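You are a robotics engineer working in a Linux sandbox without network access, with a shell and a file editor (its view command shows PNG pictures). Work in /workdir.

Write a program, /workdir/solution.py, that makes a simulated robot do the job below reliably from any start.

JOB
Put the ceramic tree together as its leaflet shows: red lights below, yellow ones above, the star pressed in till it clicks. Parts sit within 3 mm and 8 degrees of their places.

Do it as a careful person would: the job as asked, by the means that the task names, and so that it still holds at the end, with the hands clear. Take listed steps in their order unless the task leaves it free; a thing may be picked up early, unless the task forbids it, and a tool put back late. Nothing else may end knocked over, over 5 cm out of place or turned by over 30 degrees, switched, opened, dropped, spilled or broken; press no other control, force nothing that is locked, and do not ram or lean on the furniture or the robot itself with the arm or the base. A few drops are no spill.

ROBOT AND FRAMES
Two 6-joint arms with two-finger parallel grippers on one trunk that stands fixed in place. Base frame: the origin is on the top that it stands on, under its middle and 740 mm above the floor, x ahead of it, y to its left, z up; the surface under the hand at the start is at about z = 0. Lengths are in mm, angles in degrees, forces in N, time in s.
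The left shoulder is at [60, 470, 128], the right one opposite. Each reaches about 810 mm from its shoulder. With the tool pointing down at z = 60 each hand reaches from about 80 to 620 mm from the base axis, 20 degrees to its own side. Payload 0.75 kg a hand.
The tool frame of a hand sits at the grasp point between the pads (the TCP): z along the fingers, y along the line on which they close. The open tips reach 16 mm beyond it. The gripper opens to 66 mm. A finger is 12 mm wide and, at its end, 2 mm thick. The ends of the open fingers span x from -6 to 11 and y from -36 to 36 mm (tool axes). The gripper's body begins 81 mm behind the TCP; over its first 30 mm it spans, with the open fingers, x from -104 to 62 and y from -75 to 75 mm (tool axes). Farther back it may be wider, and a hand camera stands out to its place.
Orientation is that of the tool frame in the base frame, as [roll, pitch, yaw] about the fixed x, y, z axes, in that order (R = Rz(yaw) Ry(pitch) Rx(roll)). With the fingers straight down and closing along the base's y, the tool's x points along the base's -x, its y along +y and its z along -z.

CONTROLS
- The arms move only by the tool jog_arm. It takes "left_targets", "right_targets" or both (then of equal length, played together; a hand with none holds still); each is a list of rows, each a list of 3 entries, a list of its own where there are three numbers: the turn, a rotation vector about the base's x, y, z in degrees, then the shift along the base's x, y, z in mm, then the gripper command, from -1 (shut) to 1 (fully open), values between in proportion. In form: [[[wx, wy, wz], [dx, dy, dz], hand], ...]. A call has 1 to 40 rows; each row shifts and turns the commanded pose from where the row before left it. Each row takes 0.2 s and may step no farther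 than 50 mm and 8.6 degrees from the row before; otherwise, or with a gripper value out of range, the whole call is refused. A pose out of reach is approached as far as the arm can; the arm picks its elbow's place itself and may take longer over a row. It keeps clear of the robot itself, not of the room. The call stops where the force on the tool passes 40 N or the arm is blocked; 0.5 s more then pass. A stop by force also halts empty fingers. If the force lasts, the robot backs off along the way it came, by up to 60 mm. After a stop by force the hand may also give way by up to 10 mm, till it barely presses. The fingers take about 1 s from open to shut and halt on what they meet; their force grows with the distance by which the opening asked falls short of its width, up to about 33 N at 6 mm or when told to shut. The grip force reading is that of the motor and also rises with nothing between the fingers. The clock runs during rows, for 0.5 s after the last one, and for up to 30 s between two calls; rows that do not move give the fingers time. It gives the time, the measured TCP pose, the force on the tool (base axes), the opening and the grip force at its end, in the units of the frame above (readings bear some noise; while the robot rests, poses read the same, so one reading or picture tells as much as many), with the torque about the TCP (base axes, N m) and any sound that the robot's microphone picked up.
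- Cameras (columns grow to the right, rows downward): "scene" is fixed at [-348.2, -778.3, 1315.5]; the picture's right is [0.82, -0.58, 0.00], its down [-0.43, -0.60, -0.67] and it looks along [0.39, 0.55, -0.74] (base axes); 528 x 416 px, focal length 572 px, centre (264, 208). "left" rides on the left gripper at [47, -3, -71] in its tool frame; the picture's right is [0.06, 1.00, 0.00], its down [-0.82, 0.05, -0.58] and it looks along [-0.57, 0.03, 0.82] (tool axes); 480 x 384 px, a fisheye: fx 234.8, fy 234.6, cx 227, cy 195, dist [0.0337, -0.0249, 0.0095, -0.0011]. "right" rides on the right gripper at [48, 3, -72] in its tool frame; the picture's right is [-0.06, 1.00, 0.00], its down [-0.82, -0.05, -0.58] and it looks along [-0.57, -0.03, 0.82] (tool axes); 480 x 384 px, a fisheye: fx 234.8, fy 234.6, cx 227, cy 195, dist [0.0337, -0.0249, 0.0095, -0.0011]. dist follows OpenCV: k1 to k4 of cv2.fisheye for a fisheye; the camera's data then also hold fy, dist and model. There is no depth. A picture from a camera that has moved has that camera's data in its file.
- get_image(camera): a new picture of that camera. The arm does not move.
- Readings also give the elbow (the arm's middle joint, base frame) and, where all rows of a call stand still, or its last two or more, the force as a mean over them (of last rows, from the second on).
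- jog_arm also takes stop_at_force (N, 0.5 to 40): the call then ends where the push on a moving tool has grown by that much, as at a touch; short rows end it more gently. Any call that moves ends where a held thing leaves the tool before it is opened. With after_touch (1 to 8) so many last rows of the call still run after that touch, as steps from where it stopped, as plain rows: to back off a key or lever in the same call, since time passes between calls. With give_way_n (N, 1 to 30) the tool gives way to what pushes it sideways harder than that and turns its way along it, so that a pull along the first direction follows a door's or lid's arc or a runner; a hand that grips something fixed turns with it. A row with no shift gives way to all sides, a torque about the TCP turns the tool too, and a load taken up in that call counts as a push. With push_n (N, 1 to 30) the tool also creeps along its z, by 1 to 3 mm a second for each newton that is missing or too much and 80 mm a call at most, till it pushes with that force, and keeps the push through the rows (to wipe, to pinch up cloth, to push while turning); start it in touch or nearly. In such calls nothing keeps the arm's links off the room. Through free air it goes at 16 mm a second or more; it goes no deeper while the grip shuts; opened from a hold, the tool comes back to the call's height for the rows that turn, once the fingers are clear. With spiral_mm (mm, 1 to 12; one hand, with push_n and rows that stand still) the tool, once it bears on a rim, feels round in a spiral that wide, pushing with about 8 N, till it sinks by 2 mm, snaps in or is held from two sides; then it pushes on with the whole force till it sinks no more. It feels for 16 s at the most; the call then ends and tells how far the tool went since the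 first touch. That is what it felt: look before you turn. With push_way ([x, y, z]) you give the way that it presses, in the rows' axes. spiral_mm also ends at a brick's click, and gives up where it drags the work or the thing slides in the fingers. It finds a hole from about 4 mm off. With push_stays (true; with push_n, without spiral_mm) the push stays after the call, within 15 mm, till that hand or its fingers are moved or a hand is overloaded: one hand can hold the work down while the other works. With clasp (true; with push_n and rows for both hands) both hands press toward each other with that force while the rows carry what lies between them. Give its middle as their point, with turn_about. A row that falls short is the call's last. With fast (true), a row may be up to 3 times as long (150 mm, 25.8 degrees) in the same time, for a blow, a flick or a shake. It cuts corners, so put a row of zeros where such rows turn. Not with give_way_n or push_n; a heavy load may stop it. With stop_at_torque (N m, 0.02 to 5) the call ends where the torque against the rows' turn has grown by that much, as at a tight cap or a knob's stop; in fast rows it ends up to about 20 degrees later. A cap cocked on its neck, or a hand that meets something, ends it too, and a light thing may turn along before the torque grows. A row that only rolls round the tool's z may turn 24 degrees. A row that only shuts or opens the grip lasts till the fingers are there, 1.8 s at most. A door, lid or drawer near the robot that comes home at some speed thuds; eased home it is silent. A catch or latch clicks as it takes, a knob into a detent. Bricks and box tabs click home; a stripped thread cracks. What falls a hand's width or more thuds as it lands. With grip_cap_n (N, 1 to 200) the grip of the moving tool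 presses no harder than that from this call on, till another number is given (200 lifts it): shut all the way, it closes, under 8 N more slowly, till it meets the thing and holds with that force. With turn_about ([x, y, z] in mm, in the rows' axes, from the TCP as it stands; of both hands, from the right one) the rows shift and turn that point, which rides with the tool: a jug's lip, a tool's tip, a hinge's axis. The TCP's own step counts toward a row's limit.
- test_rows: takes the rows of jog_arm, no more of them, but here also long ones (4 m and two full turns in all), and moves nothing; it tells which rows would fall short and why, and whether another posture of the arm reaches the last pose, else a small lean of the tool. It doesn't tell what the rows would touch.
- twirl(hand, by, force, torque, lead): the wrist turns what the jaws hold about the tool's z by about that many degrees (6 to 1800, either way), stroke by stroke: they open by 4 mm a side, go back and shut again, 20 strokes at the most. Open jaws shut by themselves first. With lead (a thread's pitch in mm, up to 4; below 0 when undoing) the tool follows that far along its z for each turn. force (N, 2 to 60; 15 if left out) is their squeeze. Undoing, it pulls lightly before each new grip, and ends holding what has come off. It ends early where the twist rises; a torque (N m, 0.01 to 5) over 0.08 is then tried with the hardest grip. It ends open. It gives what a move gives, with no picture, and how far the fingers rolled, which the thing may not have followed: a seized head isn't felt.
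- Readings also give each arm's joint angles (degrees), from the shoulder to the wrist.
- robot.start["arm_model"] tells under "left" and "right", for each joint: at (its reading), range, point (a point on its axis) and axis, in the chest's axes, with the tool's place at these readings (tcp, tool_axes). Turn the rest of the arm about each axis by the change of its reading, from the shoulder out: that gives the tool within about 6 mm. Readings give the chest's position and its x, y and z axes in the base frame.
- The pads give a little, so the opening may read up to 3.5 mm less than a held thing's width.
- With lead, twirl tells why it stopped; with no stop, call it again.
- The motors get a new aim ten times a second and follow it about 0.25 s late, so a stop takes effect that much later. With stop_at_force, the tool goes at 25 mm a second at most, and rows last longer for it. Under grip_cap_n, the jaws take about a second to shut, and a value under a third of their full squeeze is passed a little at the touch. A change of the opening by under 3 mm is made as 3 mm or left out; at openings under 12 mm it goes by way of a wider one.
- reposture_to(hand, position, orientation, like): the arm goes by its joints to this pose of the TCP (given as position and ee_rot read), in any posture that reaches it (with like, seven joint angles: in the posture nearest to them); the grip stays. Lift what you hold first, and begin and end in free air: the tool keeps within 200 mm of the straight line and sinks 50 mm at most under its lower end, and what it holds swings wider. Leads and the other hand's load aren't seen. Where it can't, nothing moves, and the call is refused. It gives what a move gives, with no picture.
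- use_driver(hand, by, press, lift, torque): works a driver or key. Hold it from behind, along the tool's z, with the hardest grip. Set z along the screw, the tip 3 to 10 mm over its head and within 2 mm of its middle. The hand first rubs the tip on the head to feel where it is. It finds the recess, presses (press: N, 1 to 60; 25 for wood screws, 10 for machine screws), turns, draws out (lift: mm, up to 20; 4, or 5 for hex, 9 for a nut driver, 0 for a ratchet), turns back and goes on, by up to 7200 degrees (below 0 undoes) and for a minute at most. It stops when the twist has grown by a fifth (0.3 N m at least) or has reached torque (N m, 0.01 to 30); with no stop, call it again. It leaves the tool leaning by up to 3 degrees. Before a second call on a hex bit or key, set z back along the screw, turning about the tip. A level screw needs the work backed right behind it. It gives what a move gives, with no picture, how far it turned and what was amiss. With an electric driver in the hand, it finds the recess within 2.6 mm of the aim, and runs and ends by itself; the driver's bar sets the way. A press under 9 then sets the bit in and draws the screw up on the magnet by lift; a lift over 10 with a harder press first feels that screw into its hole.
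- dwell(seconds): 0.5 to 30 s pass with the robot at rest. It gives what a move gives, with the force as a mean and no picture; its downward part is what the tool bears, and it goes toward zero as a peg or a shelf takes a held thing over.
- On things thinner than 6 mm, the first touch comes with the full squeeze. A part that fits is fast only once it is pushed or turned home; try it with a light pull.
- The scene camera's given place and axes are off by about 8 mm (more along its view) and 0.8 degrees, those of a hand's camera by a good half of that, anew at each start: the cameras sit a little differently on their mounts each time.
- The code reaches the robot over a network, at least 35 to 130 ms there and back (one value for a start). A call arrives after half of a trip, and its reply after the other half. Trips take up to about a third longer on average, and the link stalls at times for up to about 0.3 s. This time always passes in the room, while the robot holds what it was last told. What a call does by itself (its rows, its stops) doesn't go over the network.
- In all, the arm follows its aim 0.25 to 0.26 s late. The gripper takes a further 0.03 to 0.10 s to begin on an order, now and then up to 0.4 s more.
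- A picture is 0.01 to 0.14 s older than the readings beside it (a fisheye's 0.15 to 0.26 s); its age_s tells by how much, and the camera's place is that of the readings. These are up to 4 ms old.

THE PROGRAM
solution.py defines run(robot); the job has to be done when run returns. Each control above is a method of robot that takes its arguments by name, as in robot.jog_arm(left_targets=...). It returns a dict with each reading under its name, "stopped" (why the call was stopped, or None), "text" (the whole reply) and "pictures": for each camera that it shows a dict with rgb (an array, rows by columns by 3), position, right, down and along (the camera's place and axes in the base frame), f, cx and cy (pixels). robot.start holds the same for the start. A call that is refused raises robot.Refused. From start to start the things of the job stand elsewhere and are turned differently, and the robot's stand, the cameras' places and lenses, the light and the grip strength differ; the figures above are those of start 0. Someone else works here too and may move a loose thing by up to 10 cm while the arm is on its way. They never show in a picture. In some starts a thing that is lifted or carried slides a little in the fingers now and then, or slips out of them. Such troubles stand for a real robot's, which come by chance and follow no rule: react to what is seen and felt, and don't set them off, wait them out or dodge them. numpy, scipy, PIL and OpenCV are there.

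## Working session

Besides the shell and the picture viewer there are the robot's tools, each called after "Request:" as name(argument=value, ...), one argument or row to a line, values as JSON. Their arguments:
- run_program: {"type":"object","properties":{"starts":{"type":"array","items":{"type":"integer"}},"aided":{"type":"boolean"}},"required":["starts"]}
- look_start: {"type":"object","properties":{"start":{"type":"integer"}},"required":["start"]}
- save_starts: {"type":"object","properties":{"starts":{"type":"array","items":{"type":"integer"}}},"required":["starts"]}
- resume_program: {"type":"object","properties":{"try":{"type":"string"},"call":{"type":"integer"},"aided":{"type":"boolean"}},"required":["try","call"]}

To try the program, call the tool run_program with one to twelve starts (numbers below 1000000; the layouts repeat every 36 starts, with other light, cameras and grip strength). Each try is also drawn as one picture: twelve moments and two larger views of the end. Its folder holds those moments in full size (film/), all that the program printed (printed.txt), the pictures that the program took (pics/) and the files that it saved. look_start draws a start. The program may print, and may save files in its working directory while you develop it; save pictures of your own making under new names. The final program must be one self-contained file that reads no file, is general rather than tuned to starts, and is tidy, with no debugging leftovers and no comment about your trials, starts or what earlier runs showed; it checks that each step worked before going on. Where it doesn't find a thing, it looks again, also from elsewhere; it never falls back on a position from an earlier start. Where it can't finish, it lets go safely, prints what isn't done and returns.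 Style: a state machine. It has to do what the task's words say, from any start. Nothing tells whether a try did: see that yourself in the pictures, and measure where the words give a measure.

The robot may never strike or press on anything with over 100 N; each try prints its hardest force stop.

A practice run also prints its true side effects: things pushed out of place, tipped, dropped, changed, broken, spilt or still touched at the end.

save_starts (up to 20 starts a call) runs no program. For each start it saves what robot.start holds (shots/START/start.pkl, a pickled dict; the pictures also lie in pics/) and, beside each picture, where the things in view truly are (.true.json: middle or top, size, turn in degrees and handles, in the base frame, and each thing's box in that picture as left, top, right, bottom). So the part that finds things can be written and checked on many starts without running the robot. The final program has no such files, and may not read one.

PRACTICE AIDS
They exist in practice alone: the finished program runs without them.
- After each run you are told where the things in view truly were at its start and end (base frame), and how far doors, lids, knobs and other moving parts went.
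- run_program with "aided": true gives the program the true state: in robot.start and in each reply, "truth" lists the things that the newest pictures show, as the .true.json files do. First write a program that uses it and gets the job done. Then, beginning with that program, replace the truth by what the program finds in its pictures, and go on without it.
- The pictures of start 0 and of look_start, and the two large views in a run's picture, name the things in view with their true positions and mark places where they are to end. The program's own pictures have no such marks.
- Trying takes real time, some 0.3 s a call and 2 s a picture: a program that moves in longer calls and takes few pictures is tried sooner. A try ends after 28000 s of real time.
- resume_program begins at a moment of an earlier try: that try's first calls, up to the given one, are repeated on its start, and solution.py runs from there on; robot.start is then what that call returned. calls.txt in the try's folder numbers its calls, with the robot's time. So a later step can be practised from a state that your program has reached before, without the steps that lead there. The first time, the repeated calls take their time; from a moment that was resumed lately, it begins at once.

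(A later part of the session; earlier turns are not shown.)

```bash
cd /workdir && cat src/e_arm.py src/f_room.py
```

```text
# --------------------------------------------------------------------------------------- arm

class Trouble(Exception):
    """A step has not gone as planned."""


class Gone(Trouble):
    """A loose part is not to be found at its place."""


def read_pose(reply, side):
    pose = shift(*reply[side + "_position"])
    pose[:3, :3] = Rotation.from_euler("xyz", reply[side + "_ee_rot"], degrees=True).as_matrix()
    return pose


def paced(side, corners):
    """Joint angles, one set for each row, along the straight legs between these sets; slow at both ends."""
    dense = np.concatenate([between(a, b, 12) for a, b in zip(corners, corners[1:])])
    tools = forward(side, dense)
    strides = np.c_[length(np.diff(tools[:, :3, 3], axis=0)) / 28,
                    length(twist(tools[1:] @ inverse(tools[:-1]))[:, 3:]) / 5.5, np.abs(np.diff(dense, axis=0)) / 6]
    progress = np.r_[0, np.cumsum(strides.max(1) + 1e-9)]
    times = np.linspace(0, 1, int(1.6 * progress[-1]) + 2)[1:]
    marks = progress[-1] * (times - 0.6 * np.sin(2 * np.pi * times) / (2 * np.pi))
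    return np.stack([np.interp(marks, progress, angles) for angles in dense.T], -1)


class Arm:
    """One arm with its gripper and its camera.

    Friction lets each joint rest anywhere in a band about its aim, and the arm's weight draws the
    shoulder's band aside. `aim` is the reckoned aim of the joints; every reading corrects it.
    """

    PLAY = np.array([0.11, 0.65, 0.33, 0.11, 0.09, 0.17])
    SHOULDER_JOINT = np.eye(6)[1]
    TRIAL_SHIFTS = np.mgrid[-3:4, -3:4, -3:4].reshape(3, -1).T
    FULL_OPENING = 66.0

    def __init__(self, robot, side, calibration):
        self.robot, self.side, self.calibration = robot, side, calibration
        self.load, self.grip, self.clicks = None, 1.0, 0
        self.take_reading(robot.start)
        self.aim = self.joints + self.band(self.joints)[0]
        picture = robot.start["pictures"][side]
        camera = shift(*picture["position"])
        camera[:3, :3] = Rotation.from_matrix(np.c_[picture["right"], picture["down"], picture["along"]]).as_matrix()
        self.lens, self.white_balance = Lens(picture), np.ones(3)
        self.mount = inverse(read_pose(robot.start, side)) @ camera

    def take_reading(self, reply):
        self.joints = backward(self.side, read_pose(reply, self.side))
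        self.opening = reply[self.side + "_opening"]
        self.clicks += any(sound in str(reply.get("heard")) for sound in ("click", "snap"))

    def tool_at(self, joints):
        return self.calibration.tool_at(self.side, joints)

    def joints_for(self, tool):
        return self.calibration.joints_for(self.side, tool)

    @property
    def tool(self):
        return self.tool_at(self.joints)

    @property
    def holds_tier(self):
        return self.load is not None and isinstance(self.load.shape, Scalloped)

    # ----- the camera

    def look(self):
        return View(self, self.robot.get_image(camera=self.side)["pictures"][self.side]["rgb"])

    def adjust_camera(self, views):
        """Find the camera's true seat from the fingers in these views, and its colour cast from the table."""
        wood = np.concatenate([view.raw[:150][~view.mask[:150]] for view in views]) + 1.0
        wood = wood[wood[:, 0] > 60]
        blueness = wood[:, 2] / wood[:, 0]
        self.white_balance = 180 * WOOD / np.median(wood[blueness < np.percentile(blueness, 70)], 0)
        fits = [Fit(view, Fingers(view.opening), view.tool, (4, 4, 6, 0.4, 0.4, 0.4), (24, 16, 10, 6, 3, 2),
                    self.lens.dark_corners) for view in views]
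        self.mount = inverse(max(fits, key=lambda fit: fit.quality).in_camera)
        for view in views:
            view.develop()

    def behind_load(self):
        """Mask of what the load hides from the camera."""
        if self.load is None:
            return np.zeros(self.lens.size, bool)
        return grow(self.lens.silhouette(self.load.shape, inverse(self.mount) @ self.load.in_hand), 3)

    def would_see(self, tools, points):
        """The share of the points that the camera has in free sight from each of these tool poses."""
        pixels = self.lens.project(carry(inverse(tools @ self.mount), points))
        return self.lens.shows(pixels, self.lens.behind_fingers(self.mount, self.opening) | self.behind_load()).mean(-1)

    # ----- the joints

    def band(self, joints):
        """How far each joint's aim lies ahead of it on average, and by how much it may differ from that."""
        reach = length((links(self.side, joints)[1][:3, 3] - SHOULDERS[self.side])[:2])
        return (self.SHOULDER_JOINT * (0.95 - reach / 267),
                self.PLAY + self.SHOULDER_JOINT * (max(reach, 270) - 400) / 870)

    def outcome(self, joints, aims):
        """Where the joints come to rest for one aim, or for each of several that lie close together."""
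        ahead, play = self.band(aims.reshape(-1, 6)[0])
        return np.clip(joints, aims - ahead - play, aims - ahead + play)

    def order(self, control, **arguments):
        """Call one of the robot's controls for this arm, and check that it has run to its end."""
        try:
            reply = control(**arguments)
            self.take_reading(reply)
            reason = reply["stopped"] or next((reply[key] for key in reply if "out of reach" in key), None)
        except self.robot.Refused as refusal:
            reason = refusal
        if reason:
            self.aim = self.joints
            raise Trouble(f"the {self.side} arm stopped: {reason}")

    def bend_elbow(self):
        """Leave a stretched posture by way of the joints, since rows may fold the elbow the wrong way from there."""
        if self.joints[2] > JOINT_MIN[2] + 2:
            return
        tool = forward(self.side, self.joints)
        tool = shift(*80 * unit(SHOULDERS[self.side][:2] - tool[:2, 3]), 20) @ tool
        like = list(self.robot.start[self.side + "_joint angles"])
        like[1], like[3], like[5] = backward(self.side, tool)[[1, 2, 4]].tolist()
        self.order(self.robot.reposture_to, hand=self.side, position=tool[:3, 3].tolist(), like=like,
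                   orientation=Rotation.from_matrix(tool[:3, :3]).as_euler("xyz", degrees=True).tolist())
        self.aim = self.joints
        if self.joints[2] < JOINT_MIN[2] + 2:
            raise Trouble(f"the {self.side} arm is still stretched")

    def jog(self, rows, rest):
        self.order(self.robot.jog_arm, **{self.side + "_targets": rows + [[[0, 0, 0], [0, 0, 0], self.grip]] * rest})

    def send(self, commands, trust=0.5):
        """Give one row for each commanded pose; `trust` is how far a short move's reading corrects the aim."""
        for first in range(0, len(commands), 38):
            start, expected, command, rows = self.joints, self.joints, forward(self.side, self.aim), []
            for wanted in commands[first:first + 38]:
                spin, move = twist(wanted @ inverse(command))[3:].round(1), (wanted - command)[:3, 3].round(1)
                rows.append([spin.tolist(), move.tolist(), self.grip])
                command = np.c_[(nudge(np.r_[0, 0, 0, spin]) @ command)[:, :3], command[:, 3] + np.r_[move, 0]]
                expected = self.outcome(expected, backward(self.side, command))
            self.jog(rows, min(len(rows), 2))
            weight = np.minimum(trust * (1 + np.abs(self.joints - start) / 5), 1)
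            self.aim = backward(self.side, command) + weight * (self.joints - expected)

    def set_opening(self, width):
        self.grip = float(np.clip(2 * width / self.FULL_OPENING - 1, -1, 1))
        self.jog([], 3)

    def follow(self, path):
        """Move through these joint angles, one set for each row, making up for the joints' play."""
        ahead, play = self.band(self.joints)
        edge, passed, aims = np.clip((self.aim - self.joints - ahead) / play, -1, 1), self.joints, []
        for joints in path:
            moving = np.abs(joints - passed) > 0.04
            edge, passed = np.where(moving, np.sign(joints - passed), edge), np.where(moving, joints, passed)
            ahead, play = self.band(joints)
            aims.append(joints + ahead + edge * play)
        self.send(forward(self.side, aims))

    def slide(self, tool):
        """Move the tool straight to this pose."""
        start = self.tool
        gap = twist(inverse(start) @ tool)
        corners = self.joints_for(start @ nudge(between(np.zeros(6), gap, 2 + int(length(gap[:3]) / 15))))
        self.follow(paced(self.side, np.clip(corners, JOINT_MIN - 4, JOINT_MAX + 4)))

    def rise(self, height):
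        self.slide(shift(z=height) @ self.tool)

    def ease_up(self, height):
        """Rise slowly, so that what the hand has tipped settles back without a jolt."""
        self.send([shift(z=z) @ forward(self.side, self.aim) for z in np.arange(0.6, height, 0.6)])

    def step_to(self, place, point, trust=0.5):
        """Bring this point of the tool to a near place by a plain shift, which the arm follows best."""
        command = forward(self.side, self.aim)
        best = wanted = place - carry(self.tool_at(self.outcome(self.joints, self.aim)), point)
        for pitch in (2, 0.6, 0.2):
            shifts = best + pitch * self.TRIAL_SHIFTS
            commands = command + nudge(np.c_[shifts, 0 * shifts]) - np.eye(4)
            reached = carry(self.tool_at(self.outcome(self.joints, backward(self.side, commands))), [point])[:, 0]
            costs = length((reached - place) * [1, 1, 0.5]) ** 2 + 0.01 * length(shifts - wanted) ** 2
            best = shifts[costs.argmin()]
        self.send([shift(*best) @ command], trust)

    def approach(self, tool, point, heights, across):
        """Come down to the pose by way of these heights, till this point of the tool is that near to its place."""
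        self.slide(shift(z=heights[0]) @ tool)
        place = carry(tool, point)
        for height in (*heights[1:], 0):
            self.step_to(place + (0, 0, height), point)
        for _ in range(4):
            if length((carry(self.tool, point) - place)[:2]) < across:
                return
            self.step_to(place, point)
        gap = length(carry(self.tool, point) - place)
        if gap > across + 3:
            raise Trouble(f"the {self.side} arm falls short by {gap:.0f} mm")

    def lower(self, tool, point, stride, firmness):
        """Step down to the pose, or till the hand is held up by `firmness` mm; tell how far it stays above."""
        place = carry(tool, point)
        aim = above = (carry(self.tool, point) - place)[2]
        while above > 0.7 and above - aim < firmness:
            aim = max(aim - stride, 0) if aim > 0.5 else aim - min(stride, 1.5)
            self.step_to(place + (0, 0, aim), point, trust=0)
            above = (carry(self.tool, point) - place)[2]
        if above - aim > 2.5:
            self.send([shift(z=above - aim - 1) @ forward(self.side, self.aim)], trust=0)
        return above


# -------------------------------------------------------------------------------------- room

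class Part:
    """A part of the tree, and what is known about it."""

    def __init__(self, shape, pose, seen_from=0.0):
        self.shape, self.pose, self.seen_from = shape, pose, seen_from
        self.in_hand = None  # its pose in the tool's frame while it is held
        self.askew = False  # whether that pose has been lost track of
        self.squared = False  # whether its pose tells which way its tenon faces
        self.mounted = shape is BASE
        self.failures, self.set_downs = 0, 0

    @property
    def middle(self):
        return carry(self.pose, self.shape.middle)

    @property
    def lies(self):
        return isinstance(self.shape, Peg) and lean(self.pose) > 45

    @property
    def top_side(self):
        return (np.eye(4) if self.lies else self.pose)[:3, 2]

    @property
    def toppled(self):
        return isinstance(self.shape, Scalloped) and lean(self.pose) > 90


def cell_of(points):
    """Row and column of the cell under each point."""
    index = np.clip((points[..., :2] - CELLS[0, 0]) / CELL + 0.5, 0, np.array(CELLS.shape[:2]) - 1).astype(int)
    return index[..., 0], index[..., 1]


def footprint(points):
    corners = np.stack(cell_of(points)[::-1], -1).astype(np.int32)
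    return cv2.fillConvexPoly(np.zeros(CELLS.shape[:2], np.uint8), cv2.convexHull(corners), 1) > 0


class Room:
    """The parts, and the heights of everything else around them."""

    TIMBER_HEIGHT, CLUTTER_HEIGHT, LEAFLET_SLOPE, LEAFLET_HEIGHT = 18, 55, 2.0, 280
    NEAREST_LEAFLET, NEAREST_WALL = 470, 625

    def __init__(self):
        self.parts = []
        self.bare, self.timber = np.zeros((2,) + CELLS.shape[:2], bool)
        self.false_places = []
        self.wall = self.NEAREST_WALL

    @property
    def sill(self):
        """Two corners of a box round the window sill, which juts out from the left wall."""
        return np.array([(-500, self.wall - 66, 225), (290, 1000, 340)])

    def part(self, shape):
        return next((part for part in self.parts if part.shape is shape), None)

    def loose(self, shape):
        return [part for part in self.parts if part.shape is shape and not part.mounted and part.in_hand is None]

    def ceramics(self, but):
        return [part for part in self.parts if isinstance(part.shape, Scalloped) and part.shape is not but]

    def discard(self, part):
        """Forget a part that was seen wrongly, and take no blob there for one again."""
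        if part in self.parts:
            self.parts.remove(part)
            self.false_places.append((part.shape, part.middle))

    def merge(self, part):
        """Forget the other sightings of this loose peg, which has just been measured."""
        ground = footprint(carry(part.pose, part.shape.hull))
        for other in self.loose(RED) + self.loose(YELLOW) + self.loose(STAR):
            if other is not part and (ground & footprint(carry(other.pose, other.shape.hull))).any():
                self.parts.remove(other)

    def ground_of(self, part):
        """The cells under the part and around it."""
        return grow(footprint(carry(part.pose, part.shape.hull)), 5)

    def note(self, view):
        self.note_table(view)
        behind = np.zeros(view.lens.size, bool)
        for part in self.parts:
            if part.in_hand is None and (part.mounted or isinstance(part.shape, Scalloped)):
                behind |= view.silhouette(part.shape, part.pose)
        for shape in (RED, YELLOW, STAR):
            self.note_pegs(view, shape, grow(behind, 4))

    def note_table(self, view):
        near = length(CELLS - view.camera[:2, 3]) < 1.3 * view.camera[2, 3]
        _, table, timber = from_above(view, 0, grow(view.colour("table"), -1), view.colour("timber"))
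        self.bare &= ~grow(grow(near & timber, -5), 4)
        self.bare |= near & grow(grow(table, -2), 2)
        self.timber |= near & timber

    def note_pegs(self, view, shape, behind):
        """Add the pegs of this shape that the view shows, and drop those whose place it shows empty."""
        unseen, eye = self.loose(shape), view.camera[:3, 3]
        for blob, place in peg_blobs(view, shape):
            doubted = any(other is shape and length(place - at) < 20 for other, at in self.false_places)
            if doubted or behind[blob].mean() > 0.6 or place[1] < -330 or place[0] < -75:
                continue
            distance = length(place - eye)
            asides = {part: length(np.cross(part.middle - eye, unit(place - eye))) for part in self.loose(shape)}
            part = min(asides, key=asides.get, default=None)
            if part is None or asides[part] > 8 + 0.03 * max(distance, part.seen_from):
                part = Part(shape, None, np.inf)
                self.parts.append(part)
            if distance < 0.8 * part.seen_from:
                part.pose, part.seen_from = resting_guesses(view, shape, blob, place)[0], distance
            unseen = [other for other in unseen if other is not part]
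        coloured = view.colour(shape.colour)
        for part in unseen:
            around = grow(view.silhouette(shape, part.pose), 4)
            in_sight = view.shows(view.project(part.middle[None])).all() and not (around & (view.mask | behind)).any()
            if in_sight and length(part.middle - eye) < 330 and coloured[around].mean() < 0.03:
                self.parts.remove(part)

    def heights(self, without=None):
        """For every cell, the height of what stands on it."""
        x, y = np.moveaxis(CELLS, -1, 0)
        standing = [part for part in self.parts if part.in_hand is None]
        free = self.bare.copy()
        for part in standing:
            free |= self.ground_of(part)
        free = grow(grow(free, 3), -3)
        heights = np.where(free, 0, np.where(grow(self.timber, 3), self.TIMBER_HEIGHT, self.CLUTTER_HEIGHT))
        leaflet_foot = median_filter(np.where(free, x, self.NEAREST_LEAFLET).max(0), 21)
        heights = np.maximum(heights, np.minimum(self.LEAFLET_SLOPE * (x - leaflet_foot), self.LEAFLET_HEIGHT))
        heights[(y > self.wall) | (length(CELLS) < 30)] = 1000
        for shoulder in SHOULDERS.values():
            heights[length(CELLS - shoulder[:2]) < 50] = 160
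        for part in standing:
            for piece in part.shape.pieces if part is not without else []:
                corners = carry(part.pose, piece)
                heights = np.maximum(heights, footprint(corners) * corners[:, 2].max())
        return heights.astype(np.float32)
```

```bash
cd /workdir && cat src/g_planner.py
```

```text
# ---------------------------------------------------------------------------------- planning

HOVER, FLATTEST_HAND = 45.0, 55.0
HAND_OUTLINE = np.array([(2, 30, -12), (-5, 45, -47), (47, 0, -82), (0, 60, -92), (-100, 8, -110)])
SHOULDER_ZONE = ((134, 96), (75, 130))  # radii and heights of upright cylinders


def hand_points(opening):
    """Points on the outside of the hand, in the tool's frame."""
    fingers = [(x, side * (opening / 2 + thickness), 16 - back) for back in (0, 6, 13, 22, 34, 50, 72)
               for side in (-1, 1) for thickness in (0, 2 + 0.43 * back)
               for x in np.linspace(-1 - 0.36 * back, 9 + 0.2 * back, 3)]
    body = [(x, y, z) for z, count in ((-81, 7), (-111, 3))
            for x in np.linspace(-104, 62, count) for y in np.linspace(-75, 75, count)]
    cameras = [(x, y, z) for x, z in ((30, -60), (68, -60), (-120, -110), (-120, -150)) for y in (-22, 0, 22)]
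    return np.array(fingers + body + cameras)


def shoulder_gap(side, tools):
    """For each tool pose, how far the hand stays outside the zone that the robot keeps free round its shoulder."""
    points = carry(tools, np.r_[HAND_OUTLINE, HAND_OUTLINE * [1, -1, 1]])
    distance = length(points[..., :2] - SHOULDERS[side][:2])
    return np.min([np.maximum(distance - radius, points[..., 2] - height) for radius, height in SHOULDER_ZONE], (0, -1))


def loaded_hand_points(arm):
    points = hand_points(arm.opening)
    return points if arm.load is None else np.r_[points, carry(arm.load.in_hand, arm.load.shape.hull)]


def swaying(arm, tools):
    """A cost for each tool pose in which a held tier leans, since it may swing in the fingers then."""
    return 12 * (1 - (tools @ arm.load.in_hand)[:, 2, 2]) if arm.holds_tier else np.zeros(len(tools))


def loftiness(arm, tools):
    """A cost for each tool pose in which a held tier hangs high, since ceramics are best carried low."""
    return np.clip((tools @ arm.load.in_hand)[:, 2, 3] / 25 - 2, 0, 5) if arm.holds_tier else np.zeros(len(tools))


def holds_of(part):
    """The tool's poses, in the part's frame, for taking it as it rests, and how awkward each one is."""
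    grip = part.shape.grip
    if part.lies:
        foot = shift(*carry(part.pose, (0, 0, grip.lying))[:2], 1.5) @ turn(2, heading(part.pose[:, 2]))
        yaws, tilts = (0, 180), (-40, -30, -15, 0, 15, 30, 40, 50)
    else:
        foot = part.pose @ shift(z=grip.standing)
        yaws, tilts = np.arange(0, 360, grip.step), (-70, -77, -84, -91) if part.toppled else (-25, -12, 0, 12, 20, 30, 40)
    holds, costs = [], []
    for tilt in tilts:
        height = 5 * abs(np.sin(np.radians(tilt))) + 3.5 * np.cos(np.radians(tilt))
        holds += [inverse(part.pose) @ foot @ shift(z=height) @ hand_down(yaw, tilt) @ shift(*-PADS) for yaw in yaws]
        costs += [(tilt / (70 if part.toppled else 30 if tilt > 0 else 20)) ** 2 / 2] * len(yaws)
    return np.array(holds), np.array(costs)


def on_rim(shape, holds):
    """For each hold, the pose in which the part is let go, in the frame of its rest.

    A tier that is held from its side is stood on its rim, to keep the hand off the table; it settles from there.
    """
    back = -np.moveaxis(holds[..., :3, 2], -1, 0)
    excess = np.maximum(np.degrees(np.arccos(back[2].clip(-1, 1))) - FLATTEST_HAND, 0) * isinstance(shape, Scalloped)
    pivot = turn(2, heading(back)) @ shift(6 - shape.radius)
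    return pivot @ turn(1, -excess) @ inverse(pivot)


class Way(NamedTuple):
    cost: float
    risk: float
    corners: np.ndarray
    path: np.ndarray


class Planner:
    """Chooses an arm's poses and ways by how near they come to its limits and to the things around.

    It shuns poses like the `tried` ones, in which something has gone wrong.
    """

    MARGINS = ((0, 0), (2, 4), (5, 12), (9, 22))  # in cells sideways and in mm upward
    MARGIN_COSTS = np.array([10.0, 1.2, 0.3, 0.06])
    AROUND_LINKS = np.array([(0, 0, -42), (45, 0, 0), (-45, 0, 0), (0, 45, 0), (0, -45, 0)])
    RELAY_COST, WORST_COST = 6.0, 45.0

    def __init__(self, room, tried, without=None):
        self.tried, heights = tried, room.heights(without)
        free, base, self.sill = heights == 0, room.part(BASE), room.sill
        if base:
            self.axis = base.pose[:2, 3]
            free &= length(CELLS - self.axis) > LARGE.radius + 20
        self.clearance = CELL * cv2.distanceTransform(free.astype(np.uint8), cv2.DIST_L2, 5)
        self.maps = np.dstack([cv2.dilate(heights + np.float32(rise) * (heights > 0), disc(cells))
                               for cells, rise in self.MARGINS])

    def crowding(self, arm, joints, points, sag=0.0):
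        """A cost for each set of joint angles, from the arm's links and from these points of its tool."""
        elbow, wrist, tools = links(arm.side, joints)
        centres = np.concatenate([carry(elbow, [(-ELBOW_OFFSET, 0, 0), (0, 0, 0)]),
                                  between(elbow[:, :3, 3], wrist[:, :3, 3], 5)[1:].swapaxes(0, 1)], 1)
        points = np.concatenate([carry(arm.tool_at(joints), np.r_[points, self.AROUND_LINKS - [0, 0, 150]]),
                                 (centres[:, :, None] + self.AROUND_LINKS).reshape(len(joints), -1, 3)], 1)
        touching = self.maps[cell_of(points)] > points[..., 2:] - sag
        touching[..., 0] |= ((points > self.sill[0]) & (points < self.sill[1])).all(-1)
        return (np.sqrt(touching.sum(1)) @ self.MARGIN_COSTS
                + 12 * np.square(np.clip(1 - shoulder_gap(arm.side, tools) / 10, 0, 2)))

    def cost(self, arm, tools, points, sag=0.0):
        joints = arm.joints_for(tools)
        costs = strain(joints)
        possible = np.isfinite(costs)
        if possible.any():
            costs[possible] += self.crowding(arm, joints[possible], points, sag)
            for tool in self.tried:
                gaps = twist(inverse(tool) @ tools[possible])
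                costs[possible] += 3 * np.exp(-np.square(gaps / (70, 70, 70, 40, 40, 40)).sum(-1))
        return costs

    def visit(self, arm, shape, tools):
        """A cost for going down to each of these poses with the fingers just open around the shape."""
        points = hand_points(shape.grip.width + shape.grip.spare)
        return self.cost(arm, tools, points) + strain(arm.joints_for(shift(z=HOVER) @ tools))

    def pick(self, arm, part):
        """The arm's possible holds on the part, with their costs."""
        holds, costs = holds_of(part)
        costs = costs + self.visit(arm, part.shape, part.pose @ holds)
        return holds[np.isfinite(costs)], costs[np.isfinite(costs)]

    def place(self, arm, shape, poses, holds):
        """A cost for every pose (rows) and every hold (columns); a hand that points upward is shunned."""
        tools = poses[:, None] @ holds
        return self.visit(arm, shape, tools) + 4 * np.square(np.maximum(tools[..., 2, 2] + 0.6, 0))

    def mounting(self, arm, shape, seats, holds):
        """As `place`, for seats on the tree.

        A peg is aimed best where the camera has the socket well in view and looks down on it at a slant:
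        neither along the peg nor from over the tree's top.
        """
        costs = self.place(arm, shape, seats, holds)
        if isinstance(shape, Peg):
            cameras, radial = holds @ arm.mount, seats[:, None, :2, 3] - self.axis
            eyes, steepness = cameras[:, :3, 3], unit(cameras[:, :3, 3])[:, 2]
            in_view = (steepness > 0.3) & (unit(carry(inverse(cameras), [(0, 0, -25)]))[:, 0, 2] > 0.84)
            inward = -((carry(seats, eyes) - seats[:, None, :3, 3])[..., :2] * radial).sum(-1) / (length(radial) + 5)
            costs += np.where(in_view, 6 * (1 - steepness) ** 2 + 3 * (steepness > END_ON), np.inf)
            return costs + 8 * np.clip((inward - 12) / 30, 0, 1)
        return np.where(-holds[:, 2, 2] > np.cos(np.radians(FLATTEST_HAND)), costs, np.inf)

    def direct(self, arm, part, seats, holds, costs):
        """The cost and the hold of the cheapest way for this arm to bring the part to one of its seats."""
        totals = costs + self.mounting(arm, part.shape, seats, holds).min(0)
        return totals.min(), holds[totals.argmin()]

    def free_spots(self, shape, arms):
        """Spots on the bare table with room for the shape, and within easy reach of the arms."""
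        awkward = np.max([np.abs(length(CELLS - SHOULDERS[arm.side][:2]) - 420) for arm in arms], 0)
        merit = np.minimum(self.clearance - shape.radius, 45) - np.maximum(awkward - 100, 0) / 3
        merit[(self.clearance < shape.radius + 6) | (CELLS[..., 0] < 110)] = -np.inf
        for _ in range(14):
            if merit.max() > -np.inf:
                spot = CELLS[np.unravel_index(merit.argmax(), merit.shape)]
                merit[length(CELLS - spot) < 35] = -np.inf
                yield spot

    def relay(self, giver, taker, part, seats, holds, costs):
        """The cost, the giver's hold and the resting pose of the cheapest way with a stop on the table."""
        shape = part.shape
        rest = shape.lying if part.lies else np.eye(4)
        rest = shift(*-carry(rest, shape.middle)[:2]) @ rest
        later_holds, later_costs = holds_of(Part(shape, rest))
        later_costs = later_costs + self.mounting(taker, shape, seats, later_holds).min(0)
        rests = np.array([shift(*spot) @ turn(2, yaw) @ rest
                          for spot in self.free_spots(shape, (giver, taker)) for yaw in range(0, 360, 20)])
        if not len(rests):
            return np.inf, None, None
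        now, later = np.argsort(costs)[:8], np.argsort(later_costs)[:16]
        giving = costs[now] + self.place(giver, shape, rests, on_rim(shape, holds[now]) @ holds[now])
        taking = later_costs[later] + self.place(taker, shape, rests, later_holds[later])
        room = self.clearance[cell_of(carry(rests, [shape.middle])[:, 0])] - shape.radius
        totals = giving.min(1) + taking.min(1) + 12 / room
        best = totals.argmin()
        return totals[best], holds[now][giving[best].argmin()], rests[best]

    def viewpoint(self, arm, points, distance, earlier=(), facing=(0, 0, 1)):
        """The tool's pose for a slanting look at points that face this way, unlike the earlier poses."""
        middle = points.mean(0)
        bearing, slant, aside, tilt = (grid.ravel() for grid in np.meshgrid(
            np.arange(0, 360, 20), (22, 35, 48, 58), (-60, -30, 0, 30, 60), (-12, 0, 15, 30)))
        eyes = middle + distance * (turn(2, bearing) @ turn(1, -slant))[:, :3, 2]
        tools = hand_down(bearing + aside, tilt)
        tools[:, :3, 3] = eyes - tools[:, :3, :3] @ arm.mount[:3, 3]
        off_axis = np.degrees(np.arccos(((tools @ arm.mount)[:, :3, 2] * (middle - eyes) / distance).sum(1).clip(-1, 1)))
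        sight = middle + (eyes - middle)[:, None] * np.linspace(0.15, 0.8, 12)[:, None]
        hidden = 1 - arm.would_see(tools, points)
        costs = (self.cost(arm, tools, loaded_hand_points(arm), sag=15) + swaying(arm, tools) + loftiness(arm, tools)
                 + 6 * hidden + 10 * (hidden > 0.6) + 0.3 * ((slant - 35) / 13) ** 2 + 0.4 * (off_axis / 30) ** 2
                 + 3 * (self.maps[..., 1][cell_of(sight)] > sight[..., 2])[:, 2:].any(1)
                 + 20 * np.maximum(0.45 - unit(eyes - middle) @ facing, 0)
                 + np.abs(arm.joints_for(tools) - arm.joints).max(1) / 150)
        for tool in earlier:
            costs += 4 * np.exp(-(length(eyes - carry(tool, arm.mount[:3, 3])) / (0.6 * distance)) ** 2)
        if costs.min() > 14 and distance < 450:
            return self.viewpoint(arm, points, distance + 50, earlier, facing)
        return tools[costs.argmin()]

    def way(self, arm, tool):
        """Joint angles, one set for each row, to this pose: up as far as needed, across, and down.

        Where each such way comes near to something, its upper corners are varied till one is clear.
        """
        start, points = arm.tool, loaded_hand_points(arm)

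        def judged(corners):
            corners = np.clip(corners, JOINT_MIN, JOINT_MAX)
            corners[0], corners[1:-1] = arm.joints, np.clip(corners[1:-1], JOINT_MIN + 6, JOINT_MAX - 6)
            path = paced(arm.side, corners)
            dense = between(np.r_[[arm.joints], path[:-1]], path, 3)[1:].reshape(-1, 6)
            risk = self.crowding(arm, dense, points, sag=12).sum() + 0.05 * swaying(arm, arm.tool_at(dense)).sum()
            return Way(risk + 0.25 * len(path), risk, corners, path)

        def arch(rise):
            level = min(start[2, 3], tool[2, 3]) + rise
            up, down = (arm.joints_for(np.array([shift(z=share * max(level - pose[2, 3], 0)) @ pose
                                                 for share in (0, 0.5, 1)])) for pose in (start, tool))
            return np.r_[up, [(up[-1] + down[-1]) / 2], down[::-1]]

        best = min((judged(arch(rise)) for rise in (0, 25, 50, 80, 120, 170, 230)), key=lambda way: way.cost)
        dice = np.random.default_rng(0)
        for trial in range(300):
            if best.risk < 6:
                break
            change = dice.normal(0, (8, 8, 10, 18, 15, 20)) * dice.uniform(0.2, 1.3)
            bump = np.maximum(1 - np.abs(np.arange(7) - 2 - trial % 3) / 2, 0)
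            best = min(best, judged(best.corners + bump[:, None] * change), key=lambda way: way.cost)
        NOTES.extend([f'[risk {best.risk:.0f}]'] * int(best.risk > 12))
        return best.path
```

```bash
cd /workdir && sed -n 1,300p src/h_job.py
```

```text
# --------------------------------------------------------------------------------------- job

class Step:
    """One place of the tree: which shape goes there, on which carrier, and where in the carrier's frame."""

    def __init__(self, shape, carrier, socket=None):
        self.shape, self.carrier, self.socket = shape, carrier, socket
        self.seat = shift(z=carrier.platform) if socket is None else shift(*socket) @ shift(z=-STEM_LENGTH)
        self.part, self.troubles, self.misses = None, 0, 0
        self.tried = []  # the tool's poses in which the step has run into trouble


def leaflet_steps():
    return [Step(LARGE, BASE), *(Step(RED, LARGE, socket) for socket in LARGE.sockets),
            Step(MEDIUM, LARGE), *(Step(YELLOW, MEDIUM, socket) for socket in MEDIUM.sockets),
            Step(SMALL, MEDIUM), Step(STAR, SMALL, SMALL.sockets[0])]


class Plan(NamedTuple):
    cost: float
    arm: Arm
    part: Part
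    hold: np.ndarray
    direct: bool


class Builder:
    """The state machine. Every state is a method that returns the next state."""

    PARKING = {"left": (300, 500, 310), "right": (300, -500, 310)}
    SURVEY = {"right": [(300, -120, 280, 135, 5), (280, -130, 290, 0, 8), (370, -130, 290, 0, 30), (300, -40, 270, 65, 22)],
              "left": [(280, 170, 290, 0, 8), (370, 170, 290, 0, 30), (310, 130, 280, -125, 10),
                       (340, 330, 280, -165, 0), (280, 470, 290, 0, 8), (370, 470, 290, 0, 30)]}
    ALLOWANCES = (0.65, 0.65, 0.65, -0.4, 1.7)  # how far short of a socket a peg is aimed, try by try
    MOST_TROUBLES = 14

    def __init__(self, robot):
        self.robot, self.calibration, self.room = robot, Calibration(), Room()
        self.arms = {side: Arm(robot, side, self.calibration) for side in SHOULDERS}
        self.steps = leaflet_steps()
        self.arm, self.step, self.plan, self.first_view = self.arms["left"], self.steps[0], None, None
        self.surveyed, self.reviewed, self.clicked = False, True, False

    def run(self):
        state = self.survey
        while state:
            try:
                state = state()
            except Trouble as trouble:
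                print(f"{self.step.shape.name}: {trouble}")
                state = self.recover

    # ----- states

    def survey(self):
        """Look over the table with both hands, calibrate them, and note the parts and the clutter."""
        views = []
        for self.arm in self.arms.values():
            self.arm.bend_elbow()
        for side, other in (("left", "right"), ("right", "left")):
            self.park(self.arms[other])
            self.arm, own = self.arms[side], []
            for x, y, z, yaw, tilt in self.SURVEY[side]:
                self.travel(shift(x, y, z) @ hand_down(yaw, tilt))
                own.append(self.arm.look())
            self.arm.adjust_camera(own)
            views += own
        for shape, pose in calibrate(self.calibration, views).items():
            self.room.parts.append(Part(shape, pose))
            self.room.wall = max(self.room.wall, pose[1, 3] + shape.radius + 50)
        for view in views:
            self.room.note(view)
        self.surveyed = True
        return self.choose

    def choose(self):
        """Take up the first open step, and choose the part and the arm for it."""
        step = next((step for step in self.steps if step.part is None), None)
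        if self.step.troubles > self.MOST_TROUBLES:
            return self.finish
        if step is None and not self.clicked:
            self.step = self.steps[-1]
            return self.press
        if not self.reviewed and (step is None or step.socket is None):
            return self.review
        if step is None:
            return self.finish
        self.step = step
        if self.carrier is None or not self.room.loose(step.shape):
            return self.search
        if not self.carrier.squared:
            self.use(self.arms["left"])
            self.locate(self.carrier)
        plans = [plan for plan in map(self.plan_for, self.in_the_way()) if plan.arm]
        self.plan = min(plans or map(self.plan_for, self.room.loose(step.shape)), key=lambda plan: plan.cost)
        if self.plan.arm is None:
            self.use(self.arms["left" if self.plan.part.middle[1] > -100 else "right"])
            self.locate(self.plan.part)
            raise Trouble("no hand can bring it to its place")
        return self.inspect

    def search(self):
        """Look round the table from near by, till the missing part turns up."""
        shape = self.step.carrier if self.carrier is None else self.step.shape
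        places = [np.array([x, y, 15.0]) for x in (0, 150, 310, 470) for y in range(-220, 700 if x else 300, 170)]
        self.room.false_places.clear()
        self.step.troubles += 1
        while places and self.step.troubles <= self.MOST_TROUBLES:
            places.sort(key=lambda place: -length(place - self.arm.tool[:3, 3]))
            place = places.pop()
            self.use(self.arms["left" if place[1] > -100 else "right"])
            self.travel(self.planner().viewpoint(self.arm, place[None], 240 + 20 * (self.step.troubles % 5)))
            view = self.look()
            fit = isinstance(shape, Scalloped) and self.find_loose(view, shape)
            if fit:
                self.room.parts.append(Part(shape, fit.pose))
            if fit or self.room.loose(shape):
                return self.choose
        self.step.troubles += 4
        raise Trouble(f"found no {shape.name}")

    def inspect(self):
        """Measure the chosen part from near by, and plan anew with what was seen."""
        arm, part = self.use(self.plan.arm), self.plan.part
        try:
            self.first_view = self.locate(part)
        except Gone:
            return self.choose
        if self.seated(part):
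            return self.check
        self.plan = self.plan_for(part)
        return self.grasp if self.plan.arm is arm else self.choose

    def grasp(self):
        arm, part, grip = self.arm, self.plan.part, self.plan.part.shape.grip
        up = -(part.pose @ self.plan.hold)[:3, 2] if part.toppled else part.top_side
        self.travel(shift(*HOVER * up) @ part.pose @ self.plan.hold)
        if not self.confirm(part, [self.first_view, self.look()]):
            raise Trouble(f"the {part.shape.name} is not where it was")
        tool = part.pose @ self.plan.hold
        arm.set_opening(grip.width + grip.spare)
        arm.approach(shift(*28 * up) @ tool, PADS, (5,), across=1.5)
        arm.approach(shift(*4 * up) @ tool, PADS, (8, 4), across=1.0)
        if arm.lower(tool, PADS, stride=5, firmness=5) > 3:
            raise Trouble("the fingers met something on the way down")
        arm.set_opening(0)
        if not -4 < arm.opening - grip.width < 2.5:
            raise Trouble(f"the fingers closed to {arm.opening:.0f} mm")
        in_hand = inverse(arm.tool) @ part.pose
        part.in_hand = shift(y=-carry(in_hand, part.shape.middle)[1]) @ in_hand
        arm.load = part
        self.room.bare |= self.room.ground_of(part)
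        arm.rise(HOVER)
        self.look(fit_new_load)
        return self.deliver

    def deliver(self):
        """Decide whether the held part goes to the tree or to a stop on the table."""
        if self.arm.load.askew or not self.plan_for(self.arm.load).direct:
            return self.set_down
        return self.stack if self.step.socket is None else self.insert

    def set_down(self):
        arm, part = self.arm, self.arm.load
        planner, held = self.planner(), (inverse(part.in_hand)[None], np.zeros(1))
        _, _, rest = min((planner.relay(arm, taker, part, self.seats_for(part), *held) for taker in self.arms.values()),
                         key=lambda option: option[0])
        if rest is None:
            raise Trouble("there is no room to set it down")
        release = rest @ on_rim(part.shape, inverse(part.in_hand))
        self.travel(shift(z=HOVER) @ release @ inverse(part.in_hand))
        self.look()
        tool, foot = release @ inverse(part.in_hand), part.in_hand[:3, 3]
        arm.approach(shift(z=5) @ tool, foot, (8, 4), across=2)
        arm.lower(shift(z=-8) @ tool, foot, stride=2, firmness=2.5)
        self.let_go()
        part.pose, part.seen_from, part.squared = rest, 0.0, False
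        part.set_downs += 1
        if part.set_downs > 2:
            raise Trouble("it has been set down again")
        return self.choose

    def stack(self):
        """Lower the held tier on to its carrier's tenon; the small tier does not show which way it fits."""
        arm, part = self.arm, self.arm.load
        self.locate(self.carrier)
        for _ in range(1 if part.shape.square else 2):
            seat = self.best_seat()
            self.travel(shift(z=HOVER) @ seat @ inverse(part.in_hand))
            self.look()
            tool, foot = seat @ inverse(part.in_hand), part.in_hand[:3, 3]
            arm.approach(shift(z=TENON_HEIGHT + 3) @ tool, foot, (9, 5, 2), across=0.6)
            above = arm.lower(shift(z=-6) @ tool, foot, stride=4, firmness=4) - 6
            if abs(above) < 3.5:
                self.let_go()
                return self.check
            arm.rise(HOVER - above)
            if not part.shape.square:
                part.in_hand = part.in_hand @ turn(2, 45)
        raise Trouble(f"it came to rest {above:.0f} mm above its seat")

    def insert(self):
        """Put the held peg's stem into its socket; watch that it sinks in and that the tier does not tip under it.

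        Where the stem comes down on the rim, the height of that touch tells how far from the camera it really is.
        """
        arm, part, carrier, step = self.arm, self.arm.load, self.carrier, self.step
        on_carrier = self.hover_over_socket()
        tool, tip = carrier.pose @ on_carrier @ shift(z=STEM_LENGTH) @ inverse(part.in_hand), part.in_hand[:3, 3]
        mouth = carry(tool, tip)
        sight = unit(mouth - carry(tool, arm.mount[:3, 3]))
        allowance = self.ALLOWANCES[step.misses % len(self.ALLOWANCES)]
        tool = shift(*-allowance * unit(sight[:2]) - part.shape.range_error * sight[:2]) @ tool
        arm.approach(shift(z=3.7) @ tool, tip, (8, 5.5, 3, 1.3), across=0.45)
        for depth in (1.7, 4.0, 6.4):
            arm.lower(shift(z=-depth) @ tool, tip, stride=8, firmness=6)
            view = self.look(fit_load if part.shape is STAR else None)
            moved = socket_shift(view, carrier.shape, carrier.pose, step.socket)
            NOTES.append(f'[in {(mouth - carry(arm.tool, part.in_hand[:3, 3]))[2]:.1f} {moved if moved is None else moved[2].round(1)}]')
            if moved is not None:
                sunk = (mouth + moved - carry(arm.tool, part.in_hand[:3, 3]))[2]
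                if sunk > 0.75 * depth - 1.4 and -moved[2] < 1.2 + 0.25 * depth:
                    continue
                farther = 0.8 * np.clip(-sunk - 0.5, -1, 3) / -sight[2]
                part.in_hand = shift(*farther * unit(tip - arm.mount[:3, 3])) @ part.in_hand
                NOTES.append(f'[farther {farther:.1f}]')
            step.misses += 1
            arm.ease_up(depth + 5.5)
            raise Trouble("the stem missed the socket")
        NOTES.append(f'[slope {length(sight[:2]) / -sight[2]:.1f} range {(mouth - carry(tool, tip))[:2] @ unit(sight[:2]):.1f} seen {(mouth + moved - carry(arm.tool, part.in_hand[:3, 3]))[:2] @ unit(sight[:2]):.1f}]')
        self.let_go()
        return self.check

    def check(self):
        """See that the part stays in its seat."""
        part, view = self.plan.part, self.look()
        if isinstance(part.shape, Peg):
            part.pose, self.reviewed = self.nearest_seat(part.pose), False
            NOTES.append(f'[share {colour_share(view, part.shape, part.pose):.2f}]')
            if self.missing([part], view):
                self.room.parts.remove(part)
                raise Trouble("it has not stayed in its socket")
        else:
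            if not self.confirm(part, [view]):
                self.locate(part)
            NOTES.append(f'[gap {twist(inverse(self.nearest_seat(part.pose)) @ part.pose).round(1)}]')
            if not self.seated(part):
                raise Trouble("it is not in its seat")
        self.step.part, part.mounted, part.squared = part, True, True
        return self.choose

    def press(self):
        """Press the star home, with a fingertip on each side of its top, till it clicks."""
        star, planner = self.step.part, self.planner(without=self.step.part)
        tilts = np.tile((0, 12, 25), 2)
        holds = shift(z=STAR_SHOULDER) @ hand_down(np.repeat((90, 270), 3), tilts) @ shift(*-FINGERTIPS)
        costs = {arm: planner.cost(arm, star.pose @ holds, hand_points(20)) + (tilts / 15) ** 2 + (arm is not self.arm)
                 + strain(arm.joints_for(shift(z=25) @ star.pose @ holds)) for arm in self.arms.values()}
        arm = self.use(min(costs, key=lambda arm: costs[arm].min()))
        hold, self.reviewed = holds[costs[arm].argmin()], False
        if self.missing([star], self.locate(self.carrier)):
            self.step.troubles += 1
            return self.review
        self.travel(shift(z=35) @ star.pose @ hold)
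        fit = refit([self.look()], STAR, star.pose)
        NOTES.append(f'[star fit {fit and (fit.pose - star.pose)[:3, 3].round(1)} cost {costs[arm].min():.1f}]')
        tool, clicks = (fit.pose if fit else star.pose) @ hold, arm.clicks
        arm.set_opening(20)
        try:
            arm.approach(shift(z=18) @ tool, FINGERTIPS, (5,), across=1.2)
            arm.approach(shift(z=4) @ tool, FINGERTIPS, (5, 2), across=0.8)
            for depth in np.arange(-1, 18, 1.5):
                if arm.clicks == clicks:
                    arm.step_to(carry(tool, FINGERTIPS) - (0, 0, depth), FINGERTIPS, trust=0)
                    NOTES.append(f'{depth}:{(carry(arm.tool, FINGERTIPS) - carry(tool, FINGERTIPS))[2]:.1f}/{self.robot.log[-1][2][arm.side + "_wrist_force"][2]:.0f}')
        finally:
            self.clicked = arm.clicks > clicks
        if not self.clicked:
            raise Trouble("it has not clicked")
        arm.rise(40)
        arm.set_opening(Arm.FULL_OPENING)
        return self.choose

    def review(self):
        """Look the tree over, and take up again any step whose peg is gone."""
        done = [step for step in self.steps if step.part]
        self.use(self.arms["left"])
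        view = self.locate([step.part for step in done if step.socket is None][-1])
        missing = self.missing([step.part for step in done if step.socket is not None], view)
        for step in done:
            if step.part in missing:
                print(f"a {step.shape.name} is missing from the tree")
                self.room.parts.remove(step.part)
                step.part, step.troubles = None, step.troubles + 3
                self.clicked &= step.shape is not STAR
        self.reviewed = True
        return self.choose
```

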